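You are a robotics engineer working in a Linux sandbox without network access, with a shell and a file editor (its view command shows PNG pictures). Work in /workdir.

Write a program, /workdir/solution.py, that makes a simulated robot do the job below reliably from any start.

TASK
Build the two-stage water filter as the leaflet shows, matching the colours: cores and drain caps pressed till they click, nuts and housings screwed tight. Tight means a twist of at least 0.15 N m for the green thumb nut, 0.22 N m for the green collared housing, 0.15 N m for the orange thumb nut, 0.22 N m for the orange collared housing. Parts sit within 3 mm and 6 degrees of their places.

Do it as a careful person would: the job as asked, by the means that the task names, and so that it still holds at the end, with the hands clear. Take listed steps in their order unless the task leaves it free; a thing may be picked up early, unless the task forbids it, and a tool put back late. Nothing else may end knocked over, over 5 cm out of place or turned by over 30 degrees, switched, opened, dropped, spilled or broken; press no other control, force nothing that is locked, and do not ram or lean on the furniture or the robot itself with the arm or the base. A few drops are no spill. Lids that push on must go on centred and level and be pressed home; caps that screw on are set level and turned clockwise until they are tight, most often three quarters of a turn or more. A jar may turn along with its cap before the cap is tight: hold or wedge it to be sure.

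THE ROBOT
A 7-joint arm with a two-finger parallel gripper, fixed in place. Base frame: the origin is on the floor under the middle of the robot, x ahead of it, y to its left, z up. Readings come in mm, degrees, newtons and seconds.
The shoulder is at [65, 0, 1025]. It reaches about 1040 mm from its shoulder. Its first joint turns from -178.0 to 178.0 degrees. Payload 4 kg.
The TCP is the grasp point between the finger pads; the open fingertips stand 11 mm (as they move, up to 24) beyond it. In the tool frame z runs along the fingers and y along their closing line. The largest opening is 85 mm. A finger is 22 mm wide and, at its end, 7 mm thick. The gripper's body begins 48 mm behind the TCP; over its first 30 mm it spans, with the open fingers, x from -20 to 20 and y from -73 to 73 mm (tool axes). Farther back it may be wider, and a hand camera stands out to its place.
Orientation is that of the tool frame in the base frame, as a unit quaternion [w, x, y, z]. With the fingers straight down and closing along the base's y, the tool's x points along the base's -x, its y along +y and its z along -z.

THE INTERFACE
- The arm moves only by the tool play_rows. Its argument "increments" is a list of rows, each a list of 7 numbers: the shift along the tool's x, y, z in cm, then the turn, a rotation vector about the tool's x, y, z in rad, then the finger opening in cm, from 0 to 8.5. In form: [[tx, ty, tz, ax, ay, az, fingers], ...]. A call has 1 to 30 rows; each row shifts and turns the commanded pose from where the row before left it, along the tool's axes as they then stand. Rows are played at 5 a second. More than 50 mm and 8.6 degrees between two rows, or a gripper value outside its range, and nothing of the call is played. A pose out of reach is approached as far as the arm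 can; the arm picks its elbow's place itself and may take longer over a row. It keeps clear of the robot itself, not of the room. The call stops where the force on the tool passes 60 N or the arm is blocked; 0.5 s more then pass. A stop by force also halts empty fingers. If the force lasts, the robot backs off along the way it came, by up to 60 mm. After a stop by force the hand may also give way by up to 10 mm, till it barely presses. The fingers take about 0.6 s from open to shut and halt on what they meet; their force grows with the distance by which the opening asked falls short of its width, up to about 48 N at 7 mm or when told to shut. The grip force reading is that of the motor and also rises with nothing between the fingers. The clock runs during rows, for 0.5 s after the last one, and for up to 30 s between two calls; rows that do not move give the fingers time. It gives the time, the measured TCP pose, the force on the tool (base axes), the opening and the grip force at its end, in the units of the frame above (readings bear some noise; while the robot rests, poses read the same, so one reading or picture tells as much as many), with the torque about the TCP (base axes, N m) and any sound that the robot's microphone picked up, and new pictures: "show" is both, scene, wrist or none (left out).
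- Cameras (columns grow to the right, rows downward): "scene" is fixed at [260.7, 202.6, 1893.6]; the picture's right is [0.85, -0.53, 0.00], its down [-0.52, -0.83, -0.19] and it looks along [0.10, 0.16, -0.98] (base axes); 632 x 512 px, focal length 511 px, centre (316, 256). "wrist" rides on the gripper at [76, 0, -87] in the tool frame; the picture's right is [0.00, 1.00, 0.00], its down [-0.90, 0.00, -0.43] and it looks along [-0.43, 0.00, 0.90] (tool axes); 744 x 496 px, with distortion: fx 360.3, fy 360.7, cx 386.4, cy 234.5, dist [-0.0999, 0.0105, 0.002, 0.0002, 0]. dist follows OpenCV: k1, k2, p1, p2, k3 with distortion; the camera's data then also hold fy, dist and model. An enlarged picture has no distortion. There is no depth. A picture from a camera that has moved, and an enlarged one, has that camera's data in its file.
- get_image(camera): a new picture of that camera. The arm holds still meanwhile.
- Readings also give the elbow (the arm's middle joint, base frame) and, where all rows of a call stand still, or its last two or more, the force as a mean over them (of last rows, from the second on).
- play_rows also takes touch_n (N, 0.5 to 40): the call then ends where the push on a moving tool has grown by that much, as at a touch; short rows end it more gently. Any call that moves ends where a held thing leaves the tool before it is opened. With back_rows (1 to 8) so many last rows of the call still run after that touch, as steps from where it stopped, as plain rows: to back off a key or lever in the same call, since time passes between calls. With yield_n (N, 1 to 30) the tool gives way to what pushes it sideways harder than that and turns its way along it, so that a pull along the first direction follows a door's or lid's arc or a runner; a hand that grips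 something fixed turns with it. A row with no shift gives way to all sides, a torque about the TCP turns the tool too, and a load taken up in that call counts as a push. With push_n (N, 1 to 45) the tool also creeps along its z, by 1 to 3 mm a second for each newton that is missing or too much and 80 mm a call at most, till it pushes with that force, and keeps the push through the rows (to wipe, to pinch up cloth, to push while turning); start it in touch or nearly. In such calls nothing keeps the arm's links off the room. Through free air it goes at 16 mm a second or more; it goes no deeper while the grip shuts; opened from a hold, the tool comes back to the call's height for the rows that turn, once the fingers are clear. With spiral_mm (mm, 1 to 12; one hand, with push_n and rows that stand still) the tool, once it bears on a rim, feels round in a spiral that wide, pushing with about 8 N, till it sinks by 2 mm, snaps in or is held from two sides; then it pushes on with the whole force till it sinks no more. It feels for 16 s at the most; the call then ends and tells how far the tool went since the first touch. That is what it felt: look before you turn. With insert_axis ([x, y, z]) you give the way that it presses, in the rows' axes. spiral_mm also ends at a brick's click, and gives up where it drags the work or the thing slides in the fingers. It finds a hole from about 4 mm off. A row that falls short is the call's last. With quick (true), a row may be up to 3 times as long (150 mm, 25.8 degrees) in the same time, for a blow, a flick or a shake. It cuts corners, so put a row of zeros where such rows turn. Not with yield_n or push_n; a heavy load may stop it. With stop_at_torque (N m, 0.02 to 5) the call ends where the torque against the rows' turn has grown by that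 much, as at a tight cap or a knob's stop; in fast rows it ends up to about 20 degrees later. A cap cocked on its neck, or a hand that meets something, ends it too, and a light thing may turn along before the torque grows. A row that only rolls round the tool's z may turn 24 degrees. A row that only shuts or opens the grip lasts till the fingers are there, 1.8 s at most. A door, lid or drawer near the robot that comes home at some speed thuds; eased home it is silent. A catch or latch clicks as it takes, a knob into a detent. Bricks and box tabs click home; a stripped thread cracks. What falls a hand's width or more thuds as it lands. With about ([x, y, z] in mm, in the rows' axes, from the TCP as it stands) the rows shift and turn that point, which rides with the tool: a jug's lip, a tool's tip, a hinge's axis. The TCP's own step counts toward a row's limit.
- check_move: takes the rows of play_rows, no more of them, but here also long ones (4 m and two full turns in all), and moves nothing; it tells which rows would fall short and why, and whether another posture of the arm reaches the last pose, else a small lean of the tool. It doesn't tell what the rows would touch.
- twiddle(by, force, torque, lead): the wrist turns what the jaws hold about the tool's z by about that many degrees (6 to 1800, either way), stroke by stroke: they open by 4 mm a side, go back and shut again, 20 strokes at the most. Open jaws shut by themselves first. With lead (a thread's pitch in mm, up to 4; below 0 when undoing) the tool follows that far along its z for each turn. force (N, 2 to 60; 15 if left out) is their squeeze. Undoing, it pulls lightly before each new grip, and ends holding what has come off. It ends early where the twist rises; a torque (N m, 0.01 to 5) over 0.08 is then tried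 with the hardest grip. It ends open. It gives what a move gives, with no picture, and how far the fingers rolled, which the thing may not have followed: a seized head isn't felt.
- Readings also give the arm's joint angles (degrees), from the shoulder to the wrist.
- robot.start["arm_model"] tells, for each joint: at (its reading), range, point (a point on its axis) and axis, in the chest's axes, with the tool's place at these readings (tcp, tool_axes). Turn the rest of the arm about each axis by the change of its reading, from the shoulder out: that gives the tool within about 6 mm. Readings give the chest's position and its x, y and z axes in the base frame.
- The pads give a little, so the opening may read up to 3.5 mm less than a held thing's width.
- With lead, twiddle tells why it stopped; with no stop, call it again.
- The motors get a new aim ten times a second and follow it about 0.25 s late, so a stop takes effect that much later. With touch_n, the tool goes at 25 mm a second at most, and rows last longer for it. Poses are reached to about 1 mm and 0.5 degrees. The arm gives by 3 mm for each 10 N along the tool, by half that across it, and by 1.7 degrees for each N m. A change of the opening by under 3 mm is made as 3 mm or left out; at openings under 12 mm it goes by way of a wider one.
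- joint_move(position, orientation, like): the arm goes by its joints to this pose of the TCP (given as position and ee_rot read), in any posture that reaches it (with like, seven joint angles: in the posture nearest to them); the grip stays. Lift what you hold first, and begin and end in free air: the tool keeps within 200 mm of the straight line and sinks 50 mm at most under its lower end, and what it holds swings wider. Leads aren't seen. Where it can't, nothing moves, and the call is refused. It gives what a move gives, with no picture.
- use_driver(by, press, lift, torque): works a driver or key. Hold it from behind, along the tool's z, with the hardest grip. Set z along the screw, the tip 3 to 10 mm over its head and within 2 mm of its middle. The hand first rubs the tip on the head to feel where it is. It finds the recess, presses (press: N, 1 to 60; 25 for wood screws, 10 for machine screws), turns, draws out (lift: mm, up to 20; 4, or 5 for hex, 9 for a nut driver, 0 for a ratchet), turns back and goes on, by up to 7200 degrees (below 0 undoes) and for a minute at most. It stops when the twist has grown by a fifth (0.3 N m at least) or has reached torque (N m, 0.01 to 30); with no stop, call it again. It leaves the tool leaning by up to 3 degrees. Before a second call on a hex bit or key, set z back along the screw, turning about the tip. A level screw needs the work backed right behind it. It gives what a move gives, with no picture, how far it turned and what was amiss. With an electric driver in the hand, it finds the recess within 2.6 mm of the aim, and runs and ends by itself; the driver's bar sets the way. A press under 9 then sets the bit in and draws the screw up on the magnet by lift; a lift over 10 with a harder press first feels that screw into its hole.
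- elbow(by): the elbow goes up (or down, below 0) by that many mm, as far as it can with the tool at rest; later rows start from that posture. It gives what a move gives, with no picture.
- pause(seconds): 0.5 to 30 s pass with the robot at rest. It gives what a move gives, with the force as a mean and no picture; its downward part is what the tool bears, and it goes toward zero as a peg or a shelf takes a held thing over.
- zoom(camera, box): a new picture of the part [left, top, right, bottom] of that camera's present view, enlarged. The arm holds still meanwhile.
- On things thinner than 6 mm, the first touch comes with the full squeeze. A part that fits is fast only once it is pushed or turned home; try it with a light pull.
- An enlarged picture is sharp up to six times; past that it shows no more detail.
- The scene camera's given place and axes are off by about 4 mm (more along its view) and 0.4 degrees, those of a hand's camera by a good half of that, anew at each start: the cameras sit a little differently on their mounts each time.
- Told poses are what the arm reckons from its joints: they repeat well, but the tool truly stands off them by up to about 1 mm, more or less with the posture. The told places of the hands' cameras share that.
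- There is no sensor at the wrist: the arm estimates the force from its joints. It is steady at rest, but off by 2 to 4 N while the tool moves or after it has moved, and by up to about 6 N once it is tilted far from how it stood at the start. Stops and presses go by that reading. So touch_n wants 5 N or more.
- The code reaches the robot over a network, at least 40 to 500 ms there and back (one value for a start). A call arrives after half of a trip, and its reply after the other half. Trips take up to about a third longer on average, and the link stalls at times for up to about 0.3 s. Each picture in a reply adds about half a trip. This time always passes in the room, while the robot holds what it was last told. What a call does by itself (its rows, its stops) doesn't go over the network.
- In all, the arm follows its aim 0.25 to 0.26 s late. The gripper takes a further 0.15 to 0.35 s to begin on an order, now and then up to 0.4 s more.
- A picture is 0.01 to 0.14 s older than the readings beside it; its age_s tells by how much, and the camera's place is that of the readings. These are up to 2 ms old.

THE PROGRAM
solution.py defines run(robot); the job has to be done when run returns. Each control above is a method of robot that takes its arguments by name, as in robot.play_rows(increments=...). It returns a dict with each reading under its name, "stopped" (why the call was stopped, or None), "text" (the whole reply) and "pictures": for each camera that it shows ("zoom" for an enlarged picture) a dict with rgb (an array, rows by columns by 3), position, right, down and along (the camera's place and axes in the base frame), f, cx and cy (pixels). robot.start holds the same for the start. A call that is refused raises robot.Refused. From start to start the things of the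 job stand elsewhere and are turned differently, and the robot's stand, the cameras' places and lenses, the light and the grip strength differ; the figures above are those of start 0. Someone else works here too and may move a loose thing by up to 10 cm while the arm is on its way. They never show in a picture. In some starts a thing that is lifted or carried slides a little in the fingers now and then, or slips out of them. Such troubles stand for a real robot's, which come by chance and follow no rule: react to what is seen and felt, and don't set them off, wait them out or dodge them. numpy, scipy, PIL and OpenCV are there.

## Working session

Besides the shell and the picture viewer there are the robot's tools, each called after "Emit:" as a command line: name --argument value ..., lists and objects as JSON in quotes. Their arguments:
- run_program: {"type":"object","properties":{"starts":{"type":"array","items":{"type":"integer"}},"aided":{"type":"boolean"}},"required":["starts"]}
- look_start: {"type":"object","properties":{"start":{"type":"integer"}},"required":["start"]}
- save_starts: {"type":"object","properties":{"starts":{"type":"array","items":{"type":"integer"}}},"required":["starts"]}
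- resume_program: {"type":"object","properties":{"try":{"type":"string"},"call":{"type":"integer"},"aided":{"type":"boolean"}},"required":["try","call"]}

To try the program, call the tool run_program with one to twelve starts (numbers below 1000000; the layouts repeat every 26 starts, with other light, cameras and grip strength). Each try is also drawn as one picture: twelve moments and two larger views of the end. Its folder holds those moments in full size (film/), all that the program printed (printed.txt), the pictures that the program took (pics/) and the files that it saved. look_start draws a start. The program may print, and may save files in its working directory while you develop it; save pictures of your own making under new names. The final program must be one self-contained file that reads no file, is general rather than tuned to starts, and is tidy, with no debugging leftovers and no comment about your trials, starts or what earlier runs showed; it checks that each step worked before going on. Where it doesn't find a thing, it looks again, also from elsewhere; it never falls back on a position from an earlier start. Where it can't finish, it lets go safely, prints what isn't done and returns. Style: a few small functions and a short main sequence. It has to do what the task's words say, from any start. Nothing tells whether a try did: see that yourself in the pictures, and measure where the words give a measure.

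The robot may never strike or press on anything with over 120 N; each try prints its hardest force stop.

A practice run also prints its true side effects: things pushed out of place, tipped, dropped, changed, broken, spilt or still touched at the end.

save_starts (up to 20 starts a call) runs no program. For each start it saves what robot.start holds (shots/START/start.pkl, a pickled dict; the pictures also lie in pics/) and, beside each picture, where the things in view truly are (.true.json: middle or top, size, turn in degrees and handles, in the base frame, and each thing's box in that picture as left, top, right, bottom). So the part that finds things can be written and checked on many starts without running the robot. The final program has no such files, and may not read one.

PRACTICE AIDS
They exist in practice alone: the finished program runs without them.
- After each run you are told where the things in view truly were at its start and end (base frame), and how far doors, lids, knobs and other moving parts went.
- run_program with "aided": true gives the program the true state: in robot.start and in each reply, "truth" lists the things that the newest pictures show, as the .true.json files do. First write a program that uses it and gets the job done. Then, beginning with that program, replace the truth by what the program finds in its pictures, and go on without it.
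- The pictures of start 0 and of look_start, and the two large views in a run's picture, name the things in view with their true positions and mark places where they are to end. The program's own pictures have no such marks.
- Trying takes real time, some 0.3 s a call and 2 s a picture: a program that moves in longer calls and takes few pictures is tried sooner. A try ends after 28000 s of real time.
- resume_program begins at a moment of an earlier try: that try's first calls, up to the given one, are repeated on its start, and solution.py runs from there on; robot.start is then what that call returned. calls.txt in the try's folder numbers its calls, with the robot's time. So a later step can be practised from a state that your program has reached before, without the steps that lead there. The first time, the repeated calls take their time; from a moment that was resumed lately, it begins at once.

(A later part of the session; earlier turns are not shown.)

```bash
cd /workdir; W=150 ./L 036_start26 '## step 0' '## step 2' | grep -E 'stage|touch_n|push_n|!' | head -48;  W=150 ./L 036_start31 '## step 0' '## step 2' | grep -E '##|> [a-z]|stage|touch_n|push_n|!' | head -70
```

```text
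## step 0 the black seal of the green stage
 33 p10 {'touch_n': 8} t 77.1 [605.7, 243.3, 777.1] gap 69.1 0.1 
 44 p10 {'touch_n': 8} t 92.8 [604.6, 241.7, 776.0] gap 68.9 0.1 
 55 p10 {'touch_n': 8} t 109.7 [676.1, 185.6, 776.6] gap 70.1 0.1 
 65 p12 {'touch_n': 6} t 124.9 [672.0, 195.9, 785.1] gap 19.9 0.6 
 67 p6 {'touch_n': 20} t 128.3 [671.5, 195.5, 807.3] gap 7.9 47.9 
 74 p6 {'touch_n': 6} t 138.6 [436.8, 474.7, 824.3] gap 7.9 48.1 row 6: TOUCH 
 stage [ 0.1 -0.3 10.5] tilt 15.2 1.00
 stage [ 0.1 -0.3 10.4] tilt 14.6 0.99
 83 p8 {'touch_n': 7} t 151.9 [446.7, 453.0, 810.4] gap 50.9 1.5 
 84 p9 {'push_n': 20} t 154.3 [447.1, 452.5, 808.1] gap 51.6 10.0 
 stage [ 0.4 -0.2 9.5] tilt 17.0 1.00
 stage [ 0.3 -0.2 9.2] tilt 16.8 1.00
 95 p8 {'touch_n': 7} t 170.6 [446.4, 452.2, 809.6] gap 50.4 0.9 
 96 p9 {'push_n': 20} t 173.0 [447.1, 452.3, 808.1] gap 51.6 8.1 
 stage [ 0.1 -0.2 9.4] tilt 17.3 1.00
 stage [ 0.2 -0.3 9.3] tilt 17.1 1.00
 104 p8 {'touch_n': 7} t 186.3 [447.0, 452.4, 810.2] gap 50.4 0.9 
 105 p9 {'push_n': 20} t 188.7 [447.1, 452.1, 808.0] gap 51.6 10.3 
 stage [ 0.1 -0.5 9.1] tilt 17.2 1.00
 stage [ 0.8 -0.5 9.1] tilt 17.2 0.99
 stage [ 0.7 -0.4 9.3] tilt 17.2 1.00
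 stage [ 0.7 -0.5 9.2] tilt 17.3 0.99
 123 p8 {'touch_n': 7} t 218.3 [446.6, 452.4, 810.1] gap 50.4 1.2 
 124 p9 {'push_n': 20} t 220.7 [447.2, 452.2, 808.0] gap 51.6 10.0 
 stage [ 0.3 -0.1 9.1] tilt 17.2 1.00
 stage [ 0.2 -0.4 9. ] tilt 17.2 1.00
 132 p8 {'touch_n': 7} t 234.1 [446.6, 452.6, 809.6] gap 50.4 0.2 
 133 p9 {'push_n': 20} t 236.5 [447.5, 452.4, 808.1] gap 51.6 9.6 
 stage [ 0.3 -0.1 9.4] tilt 17.2 1.00
 stage [ 0.3 -0.3 9.5] tilt 17.4 1.00
 144 p8 {'touch_n': 7} t 253.0 [446.9, 452.4, 809.7] gap 50.4 1.5 
 145 p9 {'push_n': 20} t 255.4 [447.2, 451.8, 807.6] gap 52.1 10.7 
 stage [ 0.3 -0.2 9.3] tilt 17.3 1.00
 stage [ 0.9 -0.4 9.1] tilt 17.4 1.00
 stage [ 0.9 -0.3 9. ] tilt 17.3 1.00
 stage [ 0.5 -0.2 9.3] tilt 17.5 1.00
 162 p8 {'touch_n': 7} t 282.9 [446.7, 452.4, 809.8] gap 50.4 0.5 
 163 p9 {'push_n': 20} t 285.2 [447.2, 452.3, 808.0] gap 51.6 10.0 
 stage [ 0.3 -0.2 9.1] tilt 17.2 1.00
 stage [ 0.1 -0.3 9.1] tilt 17.1 1.00
 171 p8 {'touch_n': 7} t 298.2 [447.3, 452.7, 809.7] gap 50.4 0.8 
 172 p9 {'push_n': 20} t 300.5 [447.7, 452.5, 807.9] gap 51.6 9.9 
 stage [ 0.2 -0.5 9. ] tilt 17.1 1.00
 stage [ 0.1 -0.4 9.1] tilt 17.2 1.00
 182 p8 {'touch_n': 7} t 315.9 [446.5, 452.3, 809.6] gap 50.4 0.3 
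 183 p9 {'push_n': 20} t 318.2 [447.1, 452.3, 808.2] gap 51.1 8.7 
 stage [ 0. -0.2 9.1] tilt 17.3 1.00
## step 0 the black seal of the green stage
 > approach black seal
 > tip_seal
 58 p10 {'touch_n': 8} t 143.6 [452.7, 1.0, 775.8] gap 68.8 0.1 
 > pinch_seal
 69 p12 {'touch_n': 6} t 160.8 [462.4, 18.0, 785.1] gap 20.1 0.1 row 11: TOUCH 
 71 p6 {'touch_n': 20} t 164.1 [462.4, 17.8, 810.2] gap 8.0 41.3 
 > drop_seal
 76 p6 {'touch_n': 6} t 172.9 [497.1, 326.0, 824.0] gap 7.6 40.9 row 6: TOUCH 
 stage [ 0.3 1. 12.9] tilt 6.4 1.00
 stage [ 0.6 1. 13. ] tilt 5.3 1.00
 85 p8 {'touch_n': 7} t 190.3 [484.4, 303.2, 823.1] gap 50.5 0.1 row 6: TOUCH 
 86 p9 {'push_n': 20} t 192.8 [484.7, 303.2, 822.1] gap 51.7 5.5 
 87 p9 {'push_n': 28} t 195.2 [484.3, 303.1, 821.6] gap 52.8 9.4 
 88 p9 {'push_n': 36} t 198.1 [483.7, 303.0, 822.2] gap 49.8 11.0 
 89 p9 {'push_n': 45} t 200.6 [483.1, 303.0, 821.8] gap 50.9 15.8 
 stage [ 1.5 0.3 13. ] tilt 5.7 1.00
 stage [ 1.4 0.2 13. ] tilt 5.4 1.00
 100 p8 {'touch_n': 7} t 217.1 [483.8, 302.8, 821.7] gap 50.5 0.3 row 6: TOUCH 
 101 p9 {'push_n': 20} t 219.5 [483.9, 303.0, 821.6] gap 52.1 6.3 
 102 p9 {'push_n': 28} t 222.2 [482.6, 302.7, 822.6] gap 48.3 8.0 
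 103 p9 {'push_n': 36} t 224.7 [482.3, 302.6, 822.1] gap 49.8 12.8 
 104 p9 {'push_n': 45} t 227.1 [482.3, 302.3, 821.6] gap 50.5 16.1 
 stage [ 1.6 0.5 13.3] tilt 3.6 1.00
 stage [ 1.4 0.7 13.5] tilt 3.6 1.00
 112 p8 {'touch_n': 7} t 240.0 [483.9, 302.4, 822.8] gap 50.5 0.1 row 6: TOUCH 
 113 p9 {'push_n': 20} t 242.4 [484.4, 303.0, 822.2] gap 51.7 4.9 
 114 p9 {'push_n': 28} t 244.9 [484.5, 302.8, 821.7] gap 52.8 8.9 
 115 p9 {'push_n': 36} t 247.8 [484.0, 302.9, 822.6] gap 49.0 9.6 
 116 p9 {'push_n': 45} t 250.2 [483.9, 303.0, 821.9] gap 50.5 15.4 
 stage [ 1.3 0.3 13.5] tilt 2.9 1.00
 > free_hand
 > take_stock
 stage [ 1.2 0.5 13.7] tilt 2.8 1.00
 > approach black seal
 > pinch_seal
 133 p12 {'touch_n': 6} t 282.7 [466.0, 287.3, 824.2] gap 19.8 0.1 row 9: TOUCH 
 ! pinch_seal the fingers missed the seal's wall
 > free_hand
 > take_stock
 stage [-0.1 -0.3 11.2] tilt 4.7 1.00
 stage [-0.1 -0.3 11.2] tilt 4.7 1.00
 stage [ 0.2 -0.3 11.1] tilt 4.8 1.00
 148 p8 {'touch_n': 7} t 309.4 [484.3, 302.9, 819.8] gap 50.5 0.1 row 6: TOUCH 
 149 p9 {'push_n': 20} t 311.8 [485.0, 303.0, 808.2] gap 51.7 4.1 
 stage [0.3 0.4 0.6] tilt 1.0 1.00
## step 1 the black seal of the orange stage
 > approach black seal
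 > tip_seal
 159 p10 {'touch_n': 8} t 327.9 [455.7, 92.3, 776.4] gap 69.2 0.1 
 > pinch_seal
 168 p12 {'touch_n': 6} t 342.9 [448.2, 111.0, 785.1] gap 19.8 0.2 row 10: TOUCH 
 170 p6 {'touch_n': 20} t 346.3 [447.7, 110.8, 810.1] gap 7.6 40.4 
 > drop_seal
 176 p6 {'touch_n': 6} t 354.5 [477.2, 218.2, 824.7] gap 7.6 40.5 row 5: TOUCH 
 stage [-0.6 0.3 10. ] tilt 4.4 1.00
 stage [-0.5 0.4 10.9] tilt 4.2 1.00
 187 p8 {'touch_n': 7} t 369.7 [484.4, 196.3, 820.3] gap 50.2 0.1 row 6: TOUCH 
 188 p9 {'push_n': 20} t 372.1 [485.9, 197.1, 810.6] gap 50.9 2.8 
 189 p9 {'push_n': 28} t 374.6 [485.7, 197.2, 808.2] gap 52.1 7.7 
 stage [0.5 0.7 0.6] tilt 0.2 1.00
## step 2 the green core of the green stage
```

```bash
cd /workdir && wc -l src/*.py && cat src/i_seal.py src/j_fasten.py src/z_main.py
```

```text
   96 src/a_base.py
  111 src/b_parts.py
  196 src/c_vision.py
  142 src/c_wfind.py
   94 src/d_reach.py
  147 src/d_sbench.py
  155 src/e_arm.py
  123 src/f_survey.py
  119 src/g_plan.py
  205 src/h_handle.py
   74 src/i_seal.py
  114 src/j_fasten.py
   53 src/z_main.py
 1629 total
# ---------------------------------------------------------------- seals

PINCH_RADIUS, PINCH_OPENING = 25, 20


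def tip_seal(arm, bench, grasp, peg):
    """Lays one side of a seal on top of its peg, where its wall can be pinched. Gives the seal as it then lies."""
    come_down(arm, bench, grasp)
    arm.grip(grasp.width - 6)
    low, middle = grasp.pose[:3, 1], grasp.part.middle
    off_peg = (middle - peg) @ low
    way = [shifted(swung(arm.aim, turn(np.cross(Z, low), angle), grasp.part.pose[:3, 3] + PINCH_RADIUS * low), shift * low)
           for angle, shift in ((3.5, 0), (7, 1.5 - off_peg / 2), (7, 4.5 - off_peg))]
    if arm.play(*way):
        arm.play(way[-1])
    release(arm, grasp.opening)
    guesses = [swung(shifted(grasp.part.pose, (2 + tilt / 4) * low), turn(np.cross(Z, low), tilt), middle + 4 * low)
               for tilt in range(0, 33, 8)]
    view = arm.look_at(hull_points(SEAL, guesses[2], 9))
    return locate(view, SEAL, guesses + aslant(SEAL, middle + 7 * low, 22))


def pinch_seal(arm, bench, seal):
    """Takes a seal by its wall: on its high side if it lies aslant, else where there is most room."""
    sides = [unit(-seal.pose[:3, 2] * [1, 1, 0])] if seal.tilt > 4 else circle(18)
    options = []
    for side, yaw in itertools.product(sides, (90, -90)):
        wall = seal.pose[:3, 3] + PINCH_RADIUS * unit(np.cross(seal.pose[:3, 2], np.cross(side, Z)))
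        pose = pose_of(wall + finger_reach(PINCH_OPENING) * Z, tool_axes(heading(side) + yaw))
        options.append(Grasp(seal, pose, SEAL.radius - SEAL.bore, PINCH_OPENING))
    grasp = best_of(arm, options, lambda grasp: room_for_hand(arm, bench, grasp, seal))
    if grasp.part is None:
        raise Trouble("the seal is out of reach")
    arm.travel(shifted(grasp.pose, 30 * Z), bench, opening=PINCH_OPENING)
    arm.settle(shifted(grasp.pose, 12 * Z))
    arm.feel(shifted(grasp.pose, -10 * Z), force=6, step=2)
    arm.grip(0)
    if not 4 < arm.gap < 11:
        raise Trouble("the fingers missed the seal's wall")
    inwards = unit((seal.middle - grasp.pose[:3, 3]) * [1, 1, 0])
    level = pose_of(arm.pose[:3, 3] - finger_reach(arm.gap) * Z + PINCH_RADIUS * inwards)
    return lift(arm, bench, seal, replace(grasp, part=Part(SEAL, level)))


def drop_seal(arm, bench, grasp, step):
    """Hooks the seal's far side over the boss and lets go of its near side, so that it falls round the boss."""
    top = bench.bosses[step.stage]
    placing = best_placing(arm, bench, grasp, pose_of(top), step.stage)
    arm.travel(shifted(placing.pose, 25 * Z), bench, grasp.held)
    level = arm.pose @ grasp.held.pose
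    far = unit((level - arm.pose)[:3, 3] * [1, 1, 0])
    guesses = [swung(level, turn(np.cross(Z, far), tilt), level[:3, 3] - PINCH_RADIUS * far + 3 * Z) for tilt in range(0, 29, 7)]
    seal = locate(arm.look_at(hull_points(SEAL, guesses[2], 10)), SEAL, guesses, 1.5)
    if seal.score < 0.7:
        raise Trouble("the seal cannot be made out in the fingers")
    pose = aligned(replace(grasp, part=seal, pose=arm.pose), pose_of(top + 0.7 * far, turn(np.cross(Z, far), 6)))
    arm.settle(shifted(pose, 6 * Z), within=0.4)
    arm.feel(shifted(pose, -5 * Z), force=6, step=2)
    arm.move(shifted(arm.aim, Z - 0.7 * far), rest=1)
    bench.built[step] = Part(SEAL, bench.goal(step, step.loose))
    release(arm, 16)


def place_seal(arm, bench, step):
    for _ in range(5):
        seal, grasp = approach(arm, bench, SEAL)
        peg = next((peg for peg in bench.pegs if np.linalg.norm(seal.middle - peg) < 8), None)
        if peg is not None and seal.tilt < 4:
            seal.pose = tip_seal(arm, bench, grasp, peg).pose
            if seal.tilt < 4:
                continue
        drop_seal(arm, bench, pinch_seal(arm, bench, seal), step)
        return
    raise Trouble("the seal does not come off its peg")
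# ---------------------------------------------------------------- making parts fast

# For pressing: the opening of the fingers, the height on the part at which their tips bear, and the forces in N.
PRESSES = {"seal": (50, 4, (20, 28, 36, 45)), "disc": (19, 8, (8,)),
           "core": (17, 15, (20, 35, 45)), "cap": (5, 14, (20, 35, 45))}
# For screwing: the width that the fingers take, the height of their tips, the thread's pitch and the twist in N m.
THREADS = {"nut": (30, 5.5, 1.25, 0.45), "housing": (53, 66, 2.0, 0.55)}


def hover(arm, bench, step, opening=85, height=0.0):
    """Brings the open hand over a stage. Gives the pose in which fingers so far apart reach to a height on the step's part."""
    goal = bench.goal(step)
    upright = Grasp(Part(step.kind, goal), pose_of(goal[:3, 3] + (height + finger_reach(opening)) * Z, tool_axes(0)),
                    opening, opening)
    pose = best_placing(arm, bench, upright, goal, step.stage).pose
    top = max(bench.top_of(step.stage) - goal[2, 3], step.loose + step.kind.length)
    arm.travel(shifted(pose, (top - height + 35) * Z), bench, opening=85)
    return pose


def find_on_stage(arm, bench, step, above=0.0):
    """The step's part as the hand camera sees it on its stage, or None. It is expected so far above its place."""
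    kind, goal = step.kind, bench.goal(step)
    heights = np.arange(0, np.clip(bench.top_of(step.stage) - goal[2, 3] - 12, step.loose + 7, 50), 6)
    poses = [shifted(goal, height * Z) for height in heights]
    view = arm.look_at(np.concatenate([hull_points(kind, pose, 7) for pose in poses]), bench.screens(step))
    part = locate(view, kind, [bench.goal(step, above)], 1)
    if part.score < 0.99:
        other = locate(view, kind, poses, 1)
        other = locate(view, kind, [other.pose, *aslant(kind, other.middle, 14)], 1)
        part = other if 1 - other.score < (1 - part.score) / 2 else part
    clear = part.score > (0.7 if kind.form == "disc" else 0.84) and has_colour(view, part)
    return part if clear and part.pose[2, 3] > goal[2, 3] - 4.5 else None


def sits(bench, step, part, above=3.0, tilt=5.0):
    """Whether a part that was seen is on its stage's axis, no higher above its place and no more aslant than this."""
    if part is None:
        return False
    off = part.middle - carried(bench.goal(step), step.kind.length / 2 * Z)
    return np.hypot(*off[:2]) < 3 and off[2] < above and part.tilt < tilt


def sits_loosely(bench, step, part):
    return sits(bench, step, part, step.loose + 4.5, 20 if step.kind is SEAL else 8)


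def check_seat(arm, bench, step):
    if not sits_loosely(bench, step, find_on_stage(arm, bench, step, step.loose)):
        raise Trouble(f"the {step.kind.name} is not in its seat")


def push_down(arm, bench, step):
    """Pushes a seal or a disc that does not lie flat in its place, with a fingertip on its high and on its low side."""
    opening, height, forces = PRESSES[step.kind.form]
    for _ in range(3):
        if sits(bench, step, find_on_stage(arm, bench, step), 2.5 if step.kind is SEAL else 3.5):
            return
        pose = hover(arm, bench, step, opening, height)
        part = find_on_stage(arm, bench, step, step.loose)
        if not sits(bench, step, part, 50, 25):
            raise Trouble(f"the {step.kind.name} is not in its seat")
        if part.tilt > 5:
            swing = (heading(part.pose[:3, 2]) - heading(pose[:3, 3] - arm.shoulder)) % 180 - 90
            pose = pose_of(pose[:3, 3], tool_axes(heading(pose[:3, 3] - arm.shoulder) + swing))
        above = shifted(pose, (bench.top_of(step.stage) - bench.goal(step)[2, 3] + 6) * Z)
        arm.travel(shifted(above, 10 * Z), bench, opening=opening)
        arm.settle(above)
        arm.feel(pose, step=3)
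        for force in forces:
            arm.press(force, opening=opening - 3 if arm.gap > opening + 2 else None)
            if arm.pose[2, 3] < pose[2, 3] + 0.3:
                break
        release(arm, 75)
    if not sits(bench, step, find_on_stage(arm, bench, step)):
        raise Trouble(f"the {step.kind.name} does not go down")


def press_home(arm, bench, step):
    """Presses a core or a cap from above, harder and harder, until it clicks."""
    opening, height, forces = PRESSES[step.kind.form]
    pose = hover(arm, bench, step, opening, height)
    check_seat(arm, bench, step)
    arm.grip(opening)
    arm.settle(shifted(pose, (bench.top_of(step.stage) - bench.goal(step)[2, 3] - 8) * Z))
    arm.feel(shifted(pose, -2 * Z))
    for force in forces:
        if not arm.clicked:
            arm.press(force)
    if not arm.clicked:
        arm.play(shifted(arm.aim, -3 * Z), step=1.0, rest=3)
    release(arm, opening + 10)
    hover(arm, bench, step)
    if not (arm.clicked and sits(bench, step, find_on_stage(arm, bench, step))):
        raise Trouble(f"the {step.kind.name} does not click home")


def screw_tight(arm, bench, step):
    """Turns a nut or a housing clockwise until the twist has twice risen to its torque."""
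    width, height, pitch, torque = THREADS[step.kind.form]
    pose = hover(arm, bench, step, width + 12, height)
    check_seat(arm, bench, step)
    arm.settle(shifted(pose, 20 * Z), opening=width + 12)
    arm.feel(pose)
    stops = 0
    for _ in range(7):
        stops = stops + 1 if arm.twist(720, torque, pitch) else 0
        if stops == 2:
            break
        arm.move(pose_of(pose[:3, 3], arm.pose[:3, :3]), rest=1)
    arm.unwind(bench.table)
    hover(arm, bench, step)
    if not (stops == 2 and sits(bench, step, find_on_stage(arm, bench, step))):
        raise Trouble(f"the {step.kind.name} does not screw down tight")
# ---------------------------------------------------------------- the job

ATTEMPTS = 8
FASTEN = {"seal": push_down, "disc": push_down, "core": press_home, "cap": press_home,
          "nut": screw_tight, "housing": screw_tight}


def take_stock(arm, bench, step):
    """Looks whether the step's part is in its seat, fast or not. One that lies askew on the stage counts as loose."""
    hover(arm, bench, step)
    part = find_on_stage(arm, bench, step, step.loose)
    bench.built.pop(step, None)
    if part:
        bench.loose = [other for other in bench.loose if not other.overlaps(part)]
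    if sits_loosely(bench, step, part):
        bench.built[step] = Part(step.kind, bench.goal(step, step.loose))
    elif part:
        bench.loose.append(part)


def do_step(arm, bench, step):
    """Places a part and makes it fast. After any trouble it frees the hand and goes on from what it then sees."""
    for attempt in range(ATTEMPTS):
        try:
            if attempt:
                take_stock(arm, bench, step)
            if step not in bench.built:
                arm.clicked = False
                (place_seal if step.kind is SEAL else place_part)(arm, bench, step)
            FASTEN[step.kind.form](arm, bench, step)
            bench.built[step] = Part(step.kind, bench.goal(step))
            return
        except Trouble as trouble:
            print(f"Trouble with {step}: {trouble}.")
            free_hand(arm, bench)
    raise Trouble(f"{step} could not be fitted")


def run(robot):
    arm, bench, steps = Arm(robot), Bench(USUAL_TABLE_HEIGHT), leaflet_steps()
    try:
        find_manifold(arm, bench)
        calibrate(arm, bench)
        survey(arm, bench)
        while steps:
            if abs(arm.joints[2]) > 35:
                arm.unwind(bench.table)
            do_step(arm, bench, steps[0])
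            steps.pop(0)
        print("The filter is built.")
    except (Trouble, robot.Refused) as trouble:
        print(f"Stopped: {trouble}. Not done: {', '.join(map(str, steps))}.")
    free_hand(arm, bench)
```

```bash
cd /workdir && cat src/a_base.py src/b_parts.py src/e_arm.py
```

```text
"""Builds the two-stage water filter shown on the leaflet.

Lengths are in mm and angles in degrees. A pose is a 4x4 matrix. Every part is a solid of
revolution: its pose has its origin in the middle of its lower end and its z along its axis.
"""
import copy
import functools
import itertools
from dataclasses import dataclass, replace

import cv2
import numpy as np
from scipy import ndimage, optimize
from scipy.spatial import ConvexHull
from scipy.spatial.transform import Rotation

X, Y, Z = np.eye(3)


class Trouble(Exception):
    """A step did not work out."""


# ---------------------------------------------------------------- geometry

def unit(v):
    return v / np.maximum(np.linalg.norm(v, axis=-1, keepdims=True), 1e-9)


def wrap(angle):
    return (angle + 180) % 360 - 180


def heading(v):
    return np.degrees(np.arctan2(v[1], v[0]))


def angle_between(a, b):
    return np.degrees(np.arccos(np.clip(unit(a) @ unit(b), -1, 1)))


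def turn(axis, degrees):
    return cv2.Rodrigues(unit(axis) * np.radians(degrees))[0]


def pose_of(position, axes=np.eye(3)):
    pose = np.eye(4)
    pose[:3, :3], pose[:3, 3] = axes, position
    return pose


def carried(pose, points):
    return points @ pose[:3, :3].T + pose[:3, 3]


def shifted(pose, by):
    return pose_of(pose[:3, 3] + by, pose[:3, :3])


def swung(pose, rotation, pivot):
    return pose_of(pivot + rotation @ (pose[:3, 3] - pivot), rotation @ pose[:3, :3])


def angle_apart(a, b):
    return np.degrees(np.arccos(np.clip((np.sum(a[:3, :3] * b[:3, :3]) - 1) / 2, -1, 1)))


def between(start, goal, step):
    """Poses on the straight way from start to goal, at most a step and 8 degrees apart."""
    shift, spin = goal[:3, 3] - start[:3, 3], Rotation.from_matrix(goal[:3, :3] @ start[:3, :3].T).as_rotvec()
    count = int(max(np.linalg.norm(shift) / step, angle_apart(start, goal) / 8)) + 1
    return [pose_of(start[:3, 3] + shift * share, Rotation.from_rotvec(spin * share).as_matrix() @ start[:3, :3])
            for share in np.arange(1, count + 1) / count]


def tool_axes(yaw, lean=0.0, roll=0.0):
    """Fingers down with the camera's side towards yaw; lean swings the fingertips to that side, roll to its left."""
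    return turn(Z, yaw) @ turn(X, 180 + roll) @ turn(Y, lean)


def yaw_lean_roll(pose):
    yaw, roll = heading(pose[:3, 1]) + 90, -np.degrees(np.arcsin(pose[2, 1]))
    ahead, _, down = pose[:3, 2] @ tool_axes(yaw, 0, roll)
    return yaw, np.degrees(np.arctan2(ahead, down)), roll


def circle(count):
    angles = np.arange(count) * 2 * np.pi / count
    return np.stack([np.cos(angles), np.sin(angles), 0 * angles], axis=1)


def finger_reach(opening):
    """How far the fingertips stand beyond the TCP."""
    return np.interp(opening, [0, 11, 22, 37, 48, 58, 72, 85], [24.4, 24.4, 24.2, 22.9, 21.4, 19.4, 15.7, 10.8])


# ---------------------------------------------------------------- the parts

@dataclass(frozen=True)
class Kind:
    """A sort of part. Solids and glass are cylinders (from, to, radius) along its axis.

    bore is the radius of the hole through its first solid, and rests are the ways in which it
    can lie on a table: (tilt of its axis, height of its origin).
    """
    form: str
    colour: str
    solids: tuple
    rests: tuple
    bore: float = 0.0
    glass: tuple = ()

    @property
    def name(self):
        return f"{self.colour} {self.form}"

    @property
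    def length(self):
        return max(solid[1] for solid in self.solids)

    @property
    def radius(self):
        return max(solid[2] for solid in self.solids)


def puck(form, colour, height, radius, bore):
    return Kind(form, colour, ((0, height, radius),), ((0, 0), (90, radius - 0.5)), bore)


STAGES = ("green", "orange")
DISC = {colour: puck("disc", colour, height, 18.5, 7.0)
        for colour, height in (("white", 10), ("black", 10), ("blue", 11), ("yellow", 8))}
NUT = {colour: puck("nut", colour, 11, 14.9, 4.8) for colour in STAGES}
FELT = DISC["white"]
CAP = puck("cap", "red", 14, 10.5, 0)
SEAL = Kind("seal", "black", ((0, 4, 29.1),), ((0, 0),), 23.6)
BOSS = {colour: Kind("boss", colour, ((0, 16, 22.5),), ((0, 44),), 6.4) for colour in STAGES}
CORE = {colour: Kind("core", colour, ((0.5, 12, 5.5), (12, 15, 18.5), (15, 62, 6.0), (63, 77.5, 3.9)), ((103, 21),))
        for colour in STAGES}
HOUSING = {colour: Kind("housing", colour, ((0, 18, 28.8), (90, 98, 5.9)), ((92, 29), (0, 0)), 23.5, ((18, 90, 26.7),))
           for colour in STAGES}
STACKS = {"green": ("white", "black", "white", "black", "white"),
          "orange": ("yellow", "blue", "blue", "blue", "yellow")}
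LOOSE = (*HOUSING.values(), *CORE.values(), *DISC.values(), *NUT.values(), CAP, SEAL)


@dataclass(frozen=True)
class Step:
    """A part and its place: it ends so high above the top of its stage's boss, and lies higher by loose until it is made fast."""
    stage: str
    kind: Kind
    height: float
    loose: float = 0.0

    def __str__(self):
        return f"the {self.kind.name} of the {self.stage} stage"


def leaflet_steps():
    def stacked(stage, layers):
        return 3 + sum(DISC[colour].length for colour in STACKS[stage][:layers])

    return [*(Step(stage, SEAL, -16, 9) for stage in STAGES),
            *(Step(stage, CORE[stage], -12, 3) for stage in STAGES),
            *(Step(stage, DISC[STACKS[stage][layer]], stacked(stage, layer)) for layer in range(5) for stage in STAGES),
            *(Step(stage, NUT[stage], stacked(stage, 5), 60 - stacked(stage, 5)) for stage in STAGES),
            *(Step(stage, HOUSING[stage], -12, 6) for stage in STAGES),
            *(Step(stage, CAP, 77, 1) for stage in STAGES)]


@dataclass(eq=False)
class Part:
    kind: Kind
    pose: np.ndarray
    score: float = 1.0

    @property
    def middle(self):
        return carried(self.pose, Z * self.kind.length / 2)

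    @property
    def tilt(self):
        return angle_between(self.pose[:3, 2], Z)

    def overlaps(self, other):
        """Whether the two must be one and the same part."""
        reach = max(1.6 * self.kind.radius, self.kind.length)
        return other.kind is self.kind and np.linalg.norm(other.middle - self.middle) < reach


def centred(kind, place, level, rest, towards):
    """The pose of a part that rests on a level with the middle of its widest piece over a place."""
    low, high, _ = max(kind.solids, key=lambda solid: solid[2])
    axes = turn(Z, towards) @ turn(Y, rest[0])
    return pose_of([*(place - axes[:, 2] * (low + high) / 2)[:2], level + rest[1]], axes)


def aslant(kind, middle, *tilts):
    """Poses of a part about a middle, leaning every way by each of these angles."""
    leans = [turn(axis, tilt) for tilt in tilts for axis in circle(8 if tilt else 1)]
    return [pose_of(middle - axes[:, 2] * kind.length / 2, axes) for axes in leans]


def hull_points(kind, pose, margin=0.0):
    return carried(pose, np.concatenate([circle(12) * (r + margin) + Z * height
                                         for low, high, r in kind.solids + kind.glass
                                         for height in (low - margin, high + margin)]))
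# ---------------------------------------------------------------- the arm

class Arm:
    """Moves the tool to poses in the base frame and keeps the newest readings."""

    def __init__(self, robot):
        self.robot = robot
        self.mount = np.eye(4)
        axis, pitch_axis = robot.start["arm_model"]["point"][:2]
        self.shoulder = np.add(robot.start["chest position"], [*axis[:2], pitch_axis[2]])
        self.wide = robot.start["pictures"]["wrist"]
        self.clicked = False
        self.load = None
        self.note(robot.start)
        self.opening = self.gap
        self.camera_in_tool = np.linalg.inv(self.pose) @ View(self.wide).told

    def note(self, reply):
        w, x, y, z = reply["ee_rot"]
        self.aim = self.pose = pose_of(reply["position"], Rotation.from_quat([x, y, z, w]).as_matrix())
        self.gap, self.squeeze = reply["finger_gap"], reply["gripper_force"]
        self.joints = np.array(reply["joint angles"])
        self.clicked |= any(sound in str(reply.get("heard")) for sound in ("snap", "click"))
        return reply

    @property
    def holds(self):
        return self.load is not None and self.squeeze > 1.5 and self.gap > self.load.width - 4

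    def row(self, step):
        return [*map(float, step[:3, 3] / 10), *map(float, Rotation.from_matrix(step[:3, :3]).as_rotvec()),
                float(np.clip(self.opening, 0, 85) / 10)]

    def play(self, *poses, opening=None, step=45.0, rest=0, **options):
        """Goes through the poses in straight lines. Gives why it stopped early, or None."""
        if opening is not None:
            self.opening = opening
        aims = [self.aim]
        for pose in poses:
            aims += between(aims[-1], pose, step)
        aims += aims[-1:] * rest
        for first in range(0, len(aims) - 1, 30):
            batch = aims[first:first + 31]
            rows = [self.row(np.linalg.inv(a) @ b) for a, b in zip(batch, batch[1:])]
            stopped = self.note(self.robot.play_rows(increments=rows, show="none", **options))["stopped"]
            if stopped:
                return stopped
            self.aim = batch[-1]
        return None

    def move(self, *poses, **options):
        stopped = self.play(*poses, **options)
        if stopped:
            raise Trouble(f"the arm {stopped}")
        if np.linalg.norm(self.pose[:3, 3] - self.aim[:3, 3]) > 2.5 or angle_apart(self.pose, self.aim) > 1.2:
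            self.aim = self.pose

    def settle(self, pose, within=0.5, **options):
        """Goes to a pose in free air and corrects what the arm misses it by."""
        for _ in range(4):
            self.move(pose, rest=1, step=20.0, **options)
            if np.linalg.norm(self.pose[:3, 3] - pose[:3, 3]) < within:
                return
            self.aim = pose_of((self.aim[:3, 3] + 2 * self.pose[:3, 3]) / 3, self.pose[:3, :3])
        if np.linalg.norm(self.pose[:3, 3] - pose[:3, 3]) > 4 or angle_apart(self.pose, pose) > 3:
            raise Trouble("the arm does not get to its pose")

    def feel(self, pose, force=7, step=5.0):
        """Goes towards a pose until the tool touches something. Gives whether it did."""
        stopped = self.play(pose, step=step, touch_n=force)
        if stopped and "left the tool" in stopped:
            self.grip(self.opening)
            if self.holds or self.load is None:
                stopped = self.play(pose, step=step, touch_n=force)
        if stopped and "force" not in stopped:
            raise Trouble(f"the arm {stopped}")
        return bool(stopped)

    def press(self, force, rows=8, **options):
        self.play(self.aim, rest=rows, push_n=force, **options)
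        self.aim = self.pose

    def twist(self, by, torque, pitch):
        """Turns what is between the fingers. Gives whether the twist rose to the torque."""
        stopped = self.note(self.robot.twiddle(by=by, torque=torque, lead=pitch))["stopped"]
        self.opening = self.gap
        if stopped and "torque" not in stopped:
            raise Trouble(f"the turning stopped: {stopped}")
        return bool(stopped)

    def rise(self, height, step=20.0):
        self.move(shifted(self.aim, height * Z), step=step, rest=1)

    def withdraw(self, height):
        """Rises with empty fingers, past the stop that may come as they part from a thing."""
        goal = shifted(self.pose, height * Z)
        if self.play(goal, step=25.0, rest=1):
            self.move(goal, step=25.0, rest=1)
        self.aim = self.pose

    def grip(self, opening):
        self.play(self.aim, opening=opening, rest=1)

    def repose(self, pose):
        """Goes to a pose high in the air by the joints, so that the elbow ends upright."""
        x, y, z, w = map(float, Rotation.from_matrix(pose[:3, :3]).as_quat())
        try:
            self.note(self.robot.joint_move(position=pose[:3, 3].tolist(), orientation=[w, x, y, z],
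                                            like=joints_for(self.shoulder, pose).tolist()))
        except self.robot.Refused:
            self.move(*sweep(self.shoulder, self.aim, pose)[1:], rest=1)

    def unwind(self, table):
        """Rises well clear of everything and brings elbow and wrist back to the middle of their ranges."""
        self.withdraw(max(0, table + 290 - self.pose[2, 3]))
        away = (self.pose[:3, 3] - self.shoulder) * [1, 1, 0]
        place = self.pose[:3, 3] - away + unit(away) * np.clip(np.linalg.norm(away), 380, 600)
        self.repose(pose_of(place, tool_axes(heading(away))))

    def travel(self, goal, bench, load=None, opening=None):
        """Rises until the way is clear, swings over to the goal and comes down on it."""
        points = hand_points(max(self.opening, opening or 0))
        if load:
            points = np.concatenate([points, hull_points(load.kind, load.pose)])
        blocks = bench.blocks() + [block(bench.middle, 0, 2000, 2000, bench.table)]
        for detour, height in itertools.product((False, True), bench.table + np.arange(40, 380, 20)):
            first, last = (shifted(pose, Z * max(0, height - pose[2, 3])) for pose in (self.aim, goal))
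            way = sweep(self.shoulder, first, last, detour)
            if all(in_reach(self.shoulder, pose, 10) for pose in way[1:-1]) and all(
                    distances(carried(pose, points), blocks).min() > 20 for pose in way):
                self.move(first, *way, last, goal, rest=1, opening=opening)
                return
        raise Trouble("there is no clear way for the arm")

    def look(self):
        return View(self.robot.get_image(camera="wrist")["pictures"]["wrist"], self.mount, (self.pose, self.gap))

    def look_at(self, points, screens=()):
        """An enlarged hand-camera picture that holds these points."""
        told = self.pose @ self.camera_in_tool
        lens = View({**self.wide, "position": told[:3, 3], "right": told[:3, 0], "down": told[:3, 1],
                     "along": told[:3, 2]}, self.mount)
        pixels = lens.project(points)
        half = lens.size / 2 * np.clip((np.ptp(pixels, axis=0) * 1.06 / lens.size).max(), 1 / 6, 0.9)
        middle = np.clip((pixels.min(axis=0) + pixels.max(axis=0)) / 2, half, lens.size - half)
        box = [int(v) for v in (*(middle - half), *(middle + half))]
        picture = self.robot.zoom(camera="wrist", box=box)["pictures"]["zoom"]
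        return View(picture, self.mount, (self.pose, self.gap), screens)

    def measure(self, part, shifts, turns=()):
        """The part as an enlarged picture shows it near where it is expected."""
        view = self.look_at(hull_points(part.kind, part.pose, 4 + 2 * np.abs(shifts).max()))
        return Part(part.kind, *fit(view, part.kind, part.pose, shifts, turns))
```

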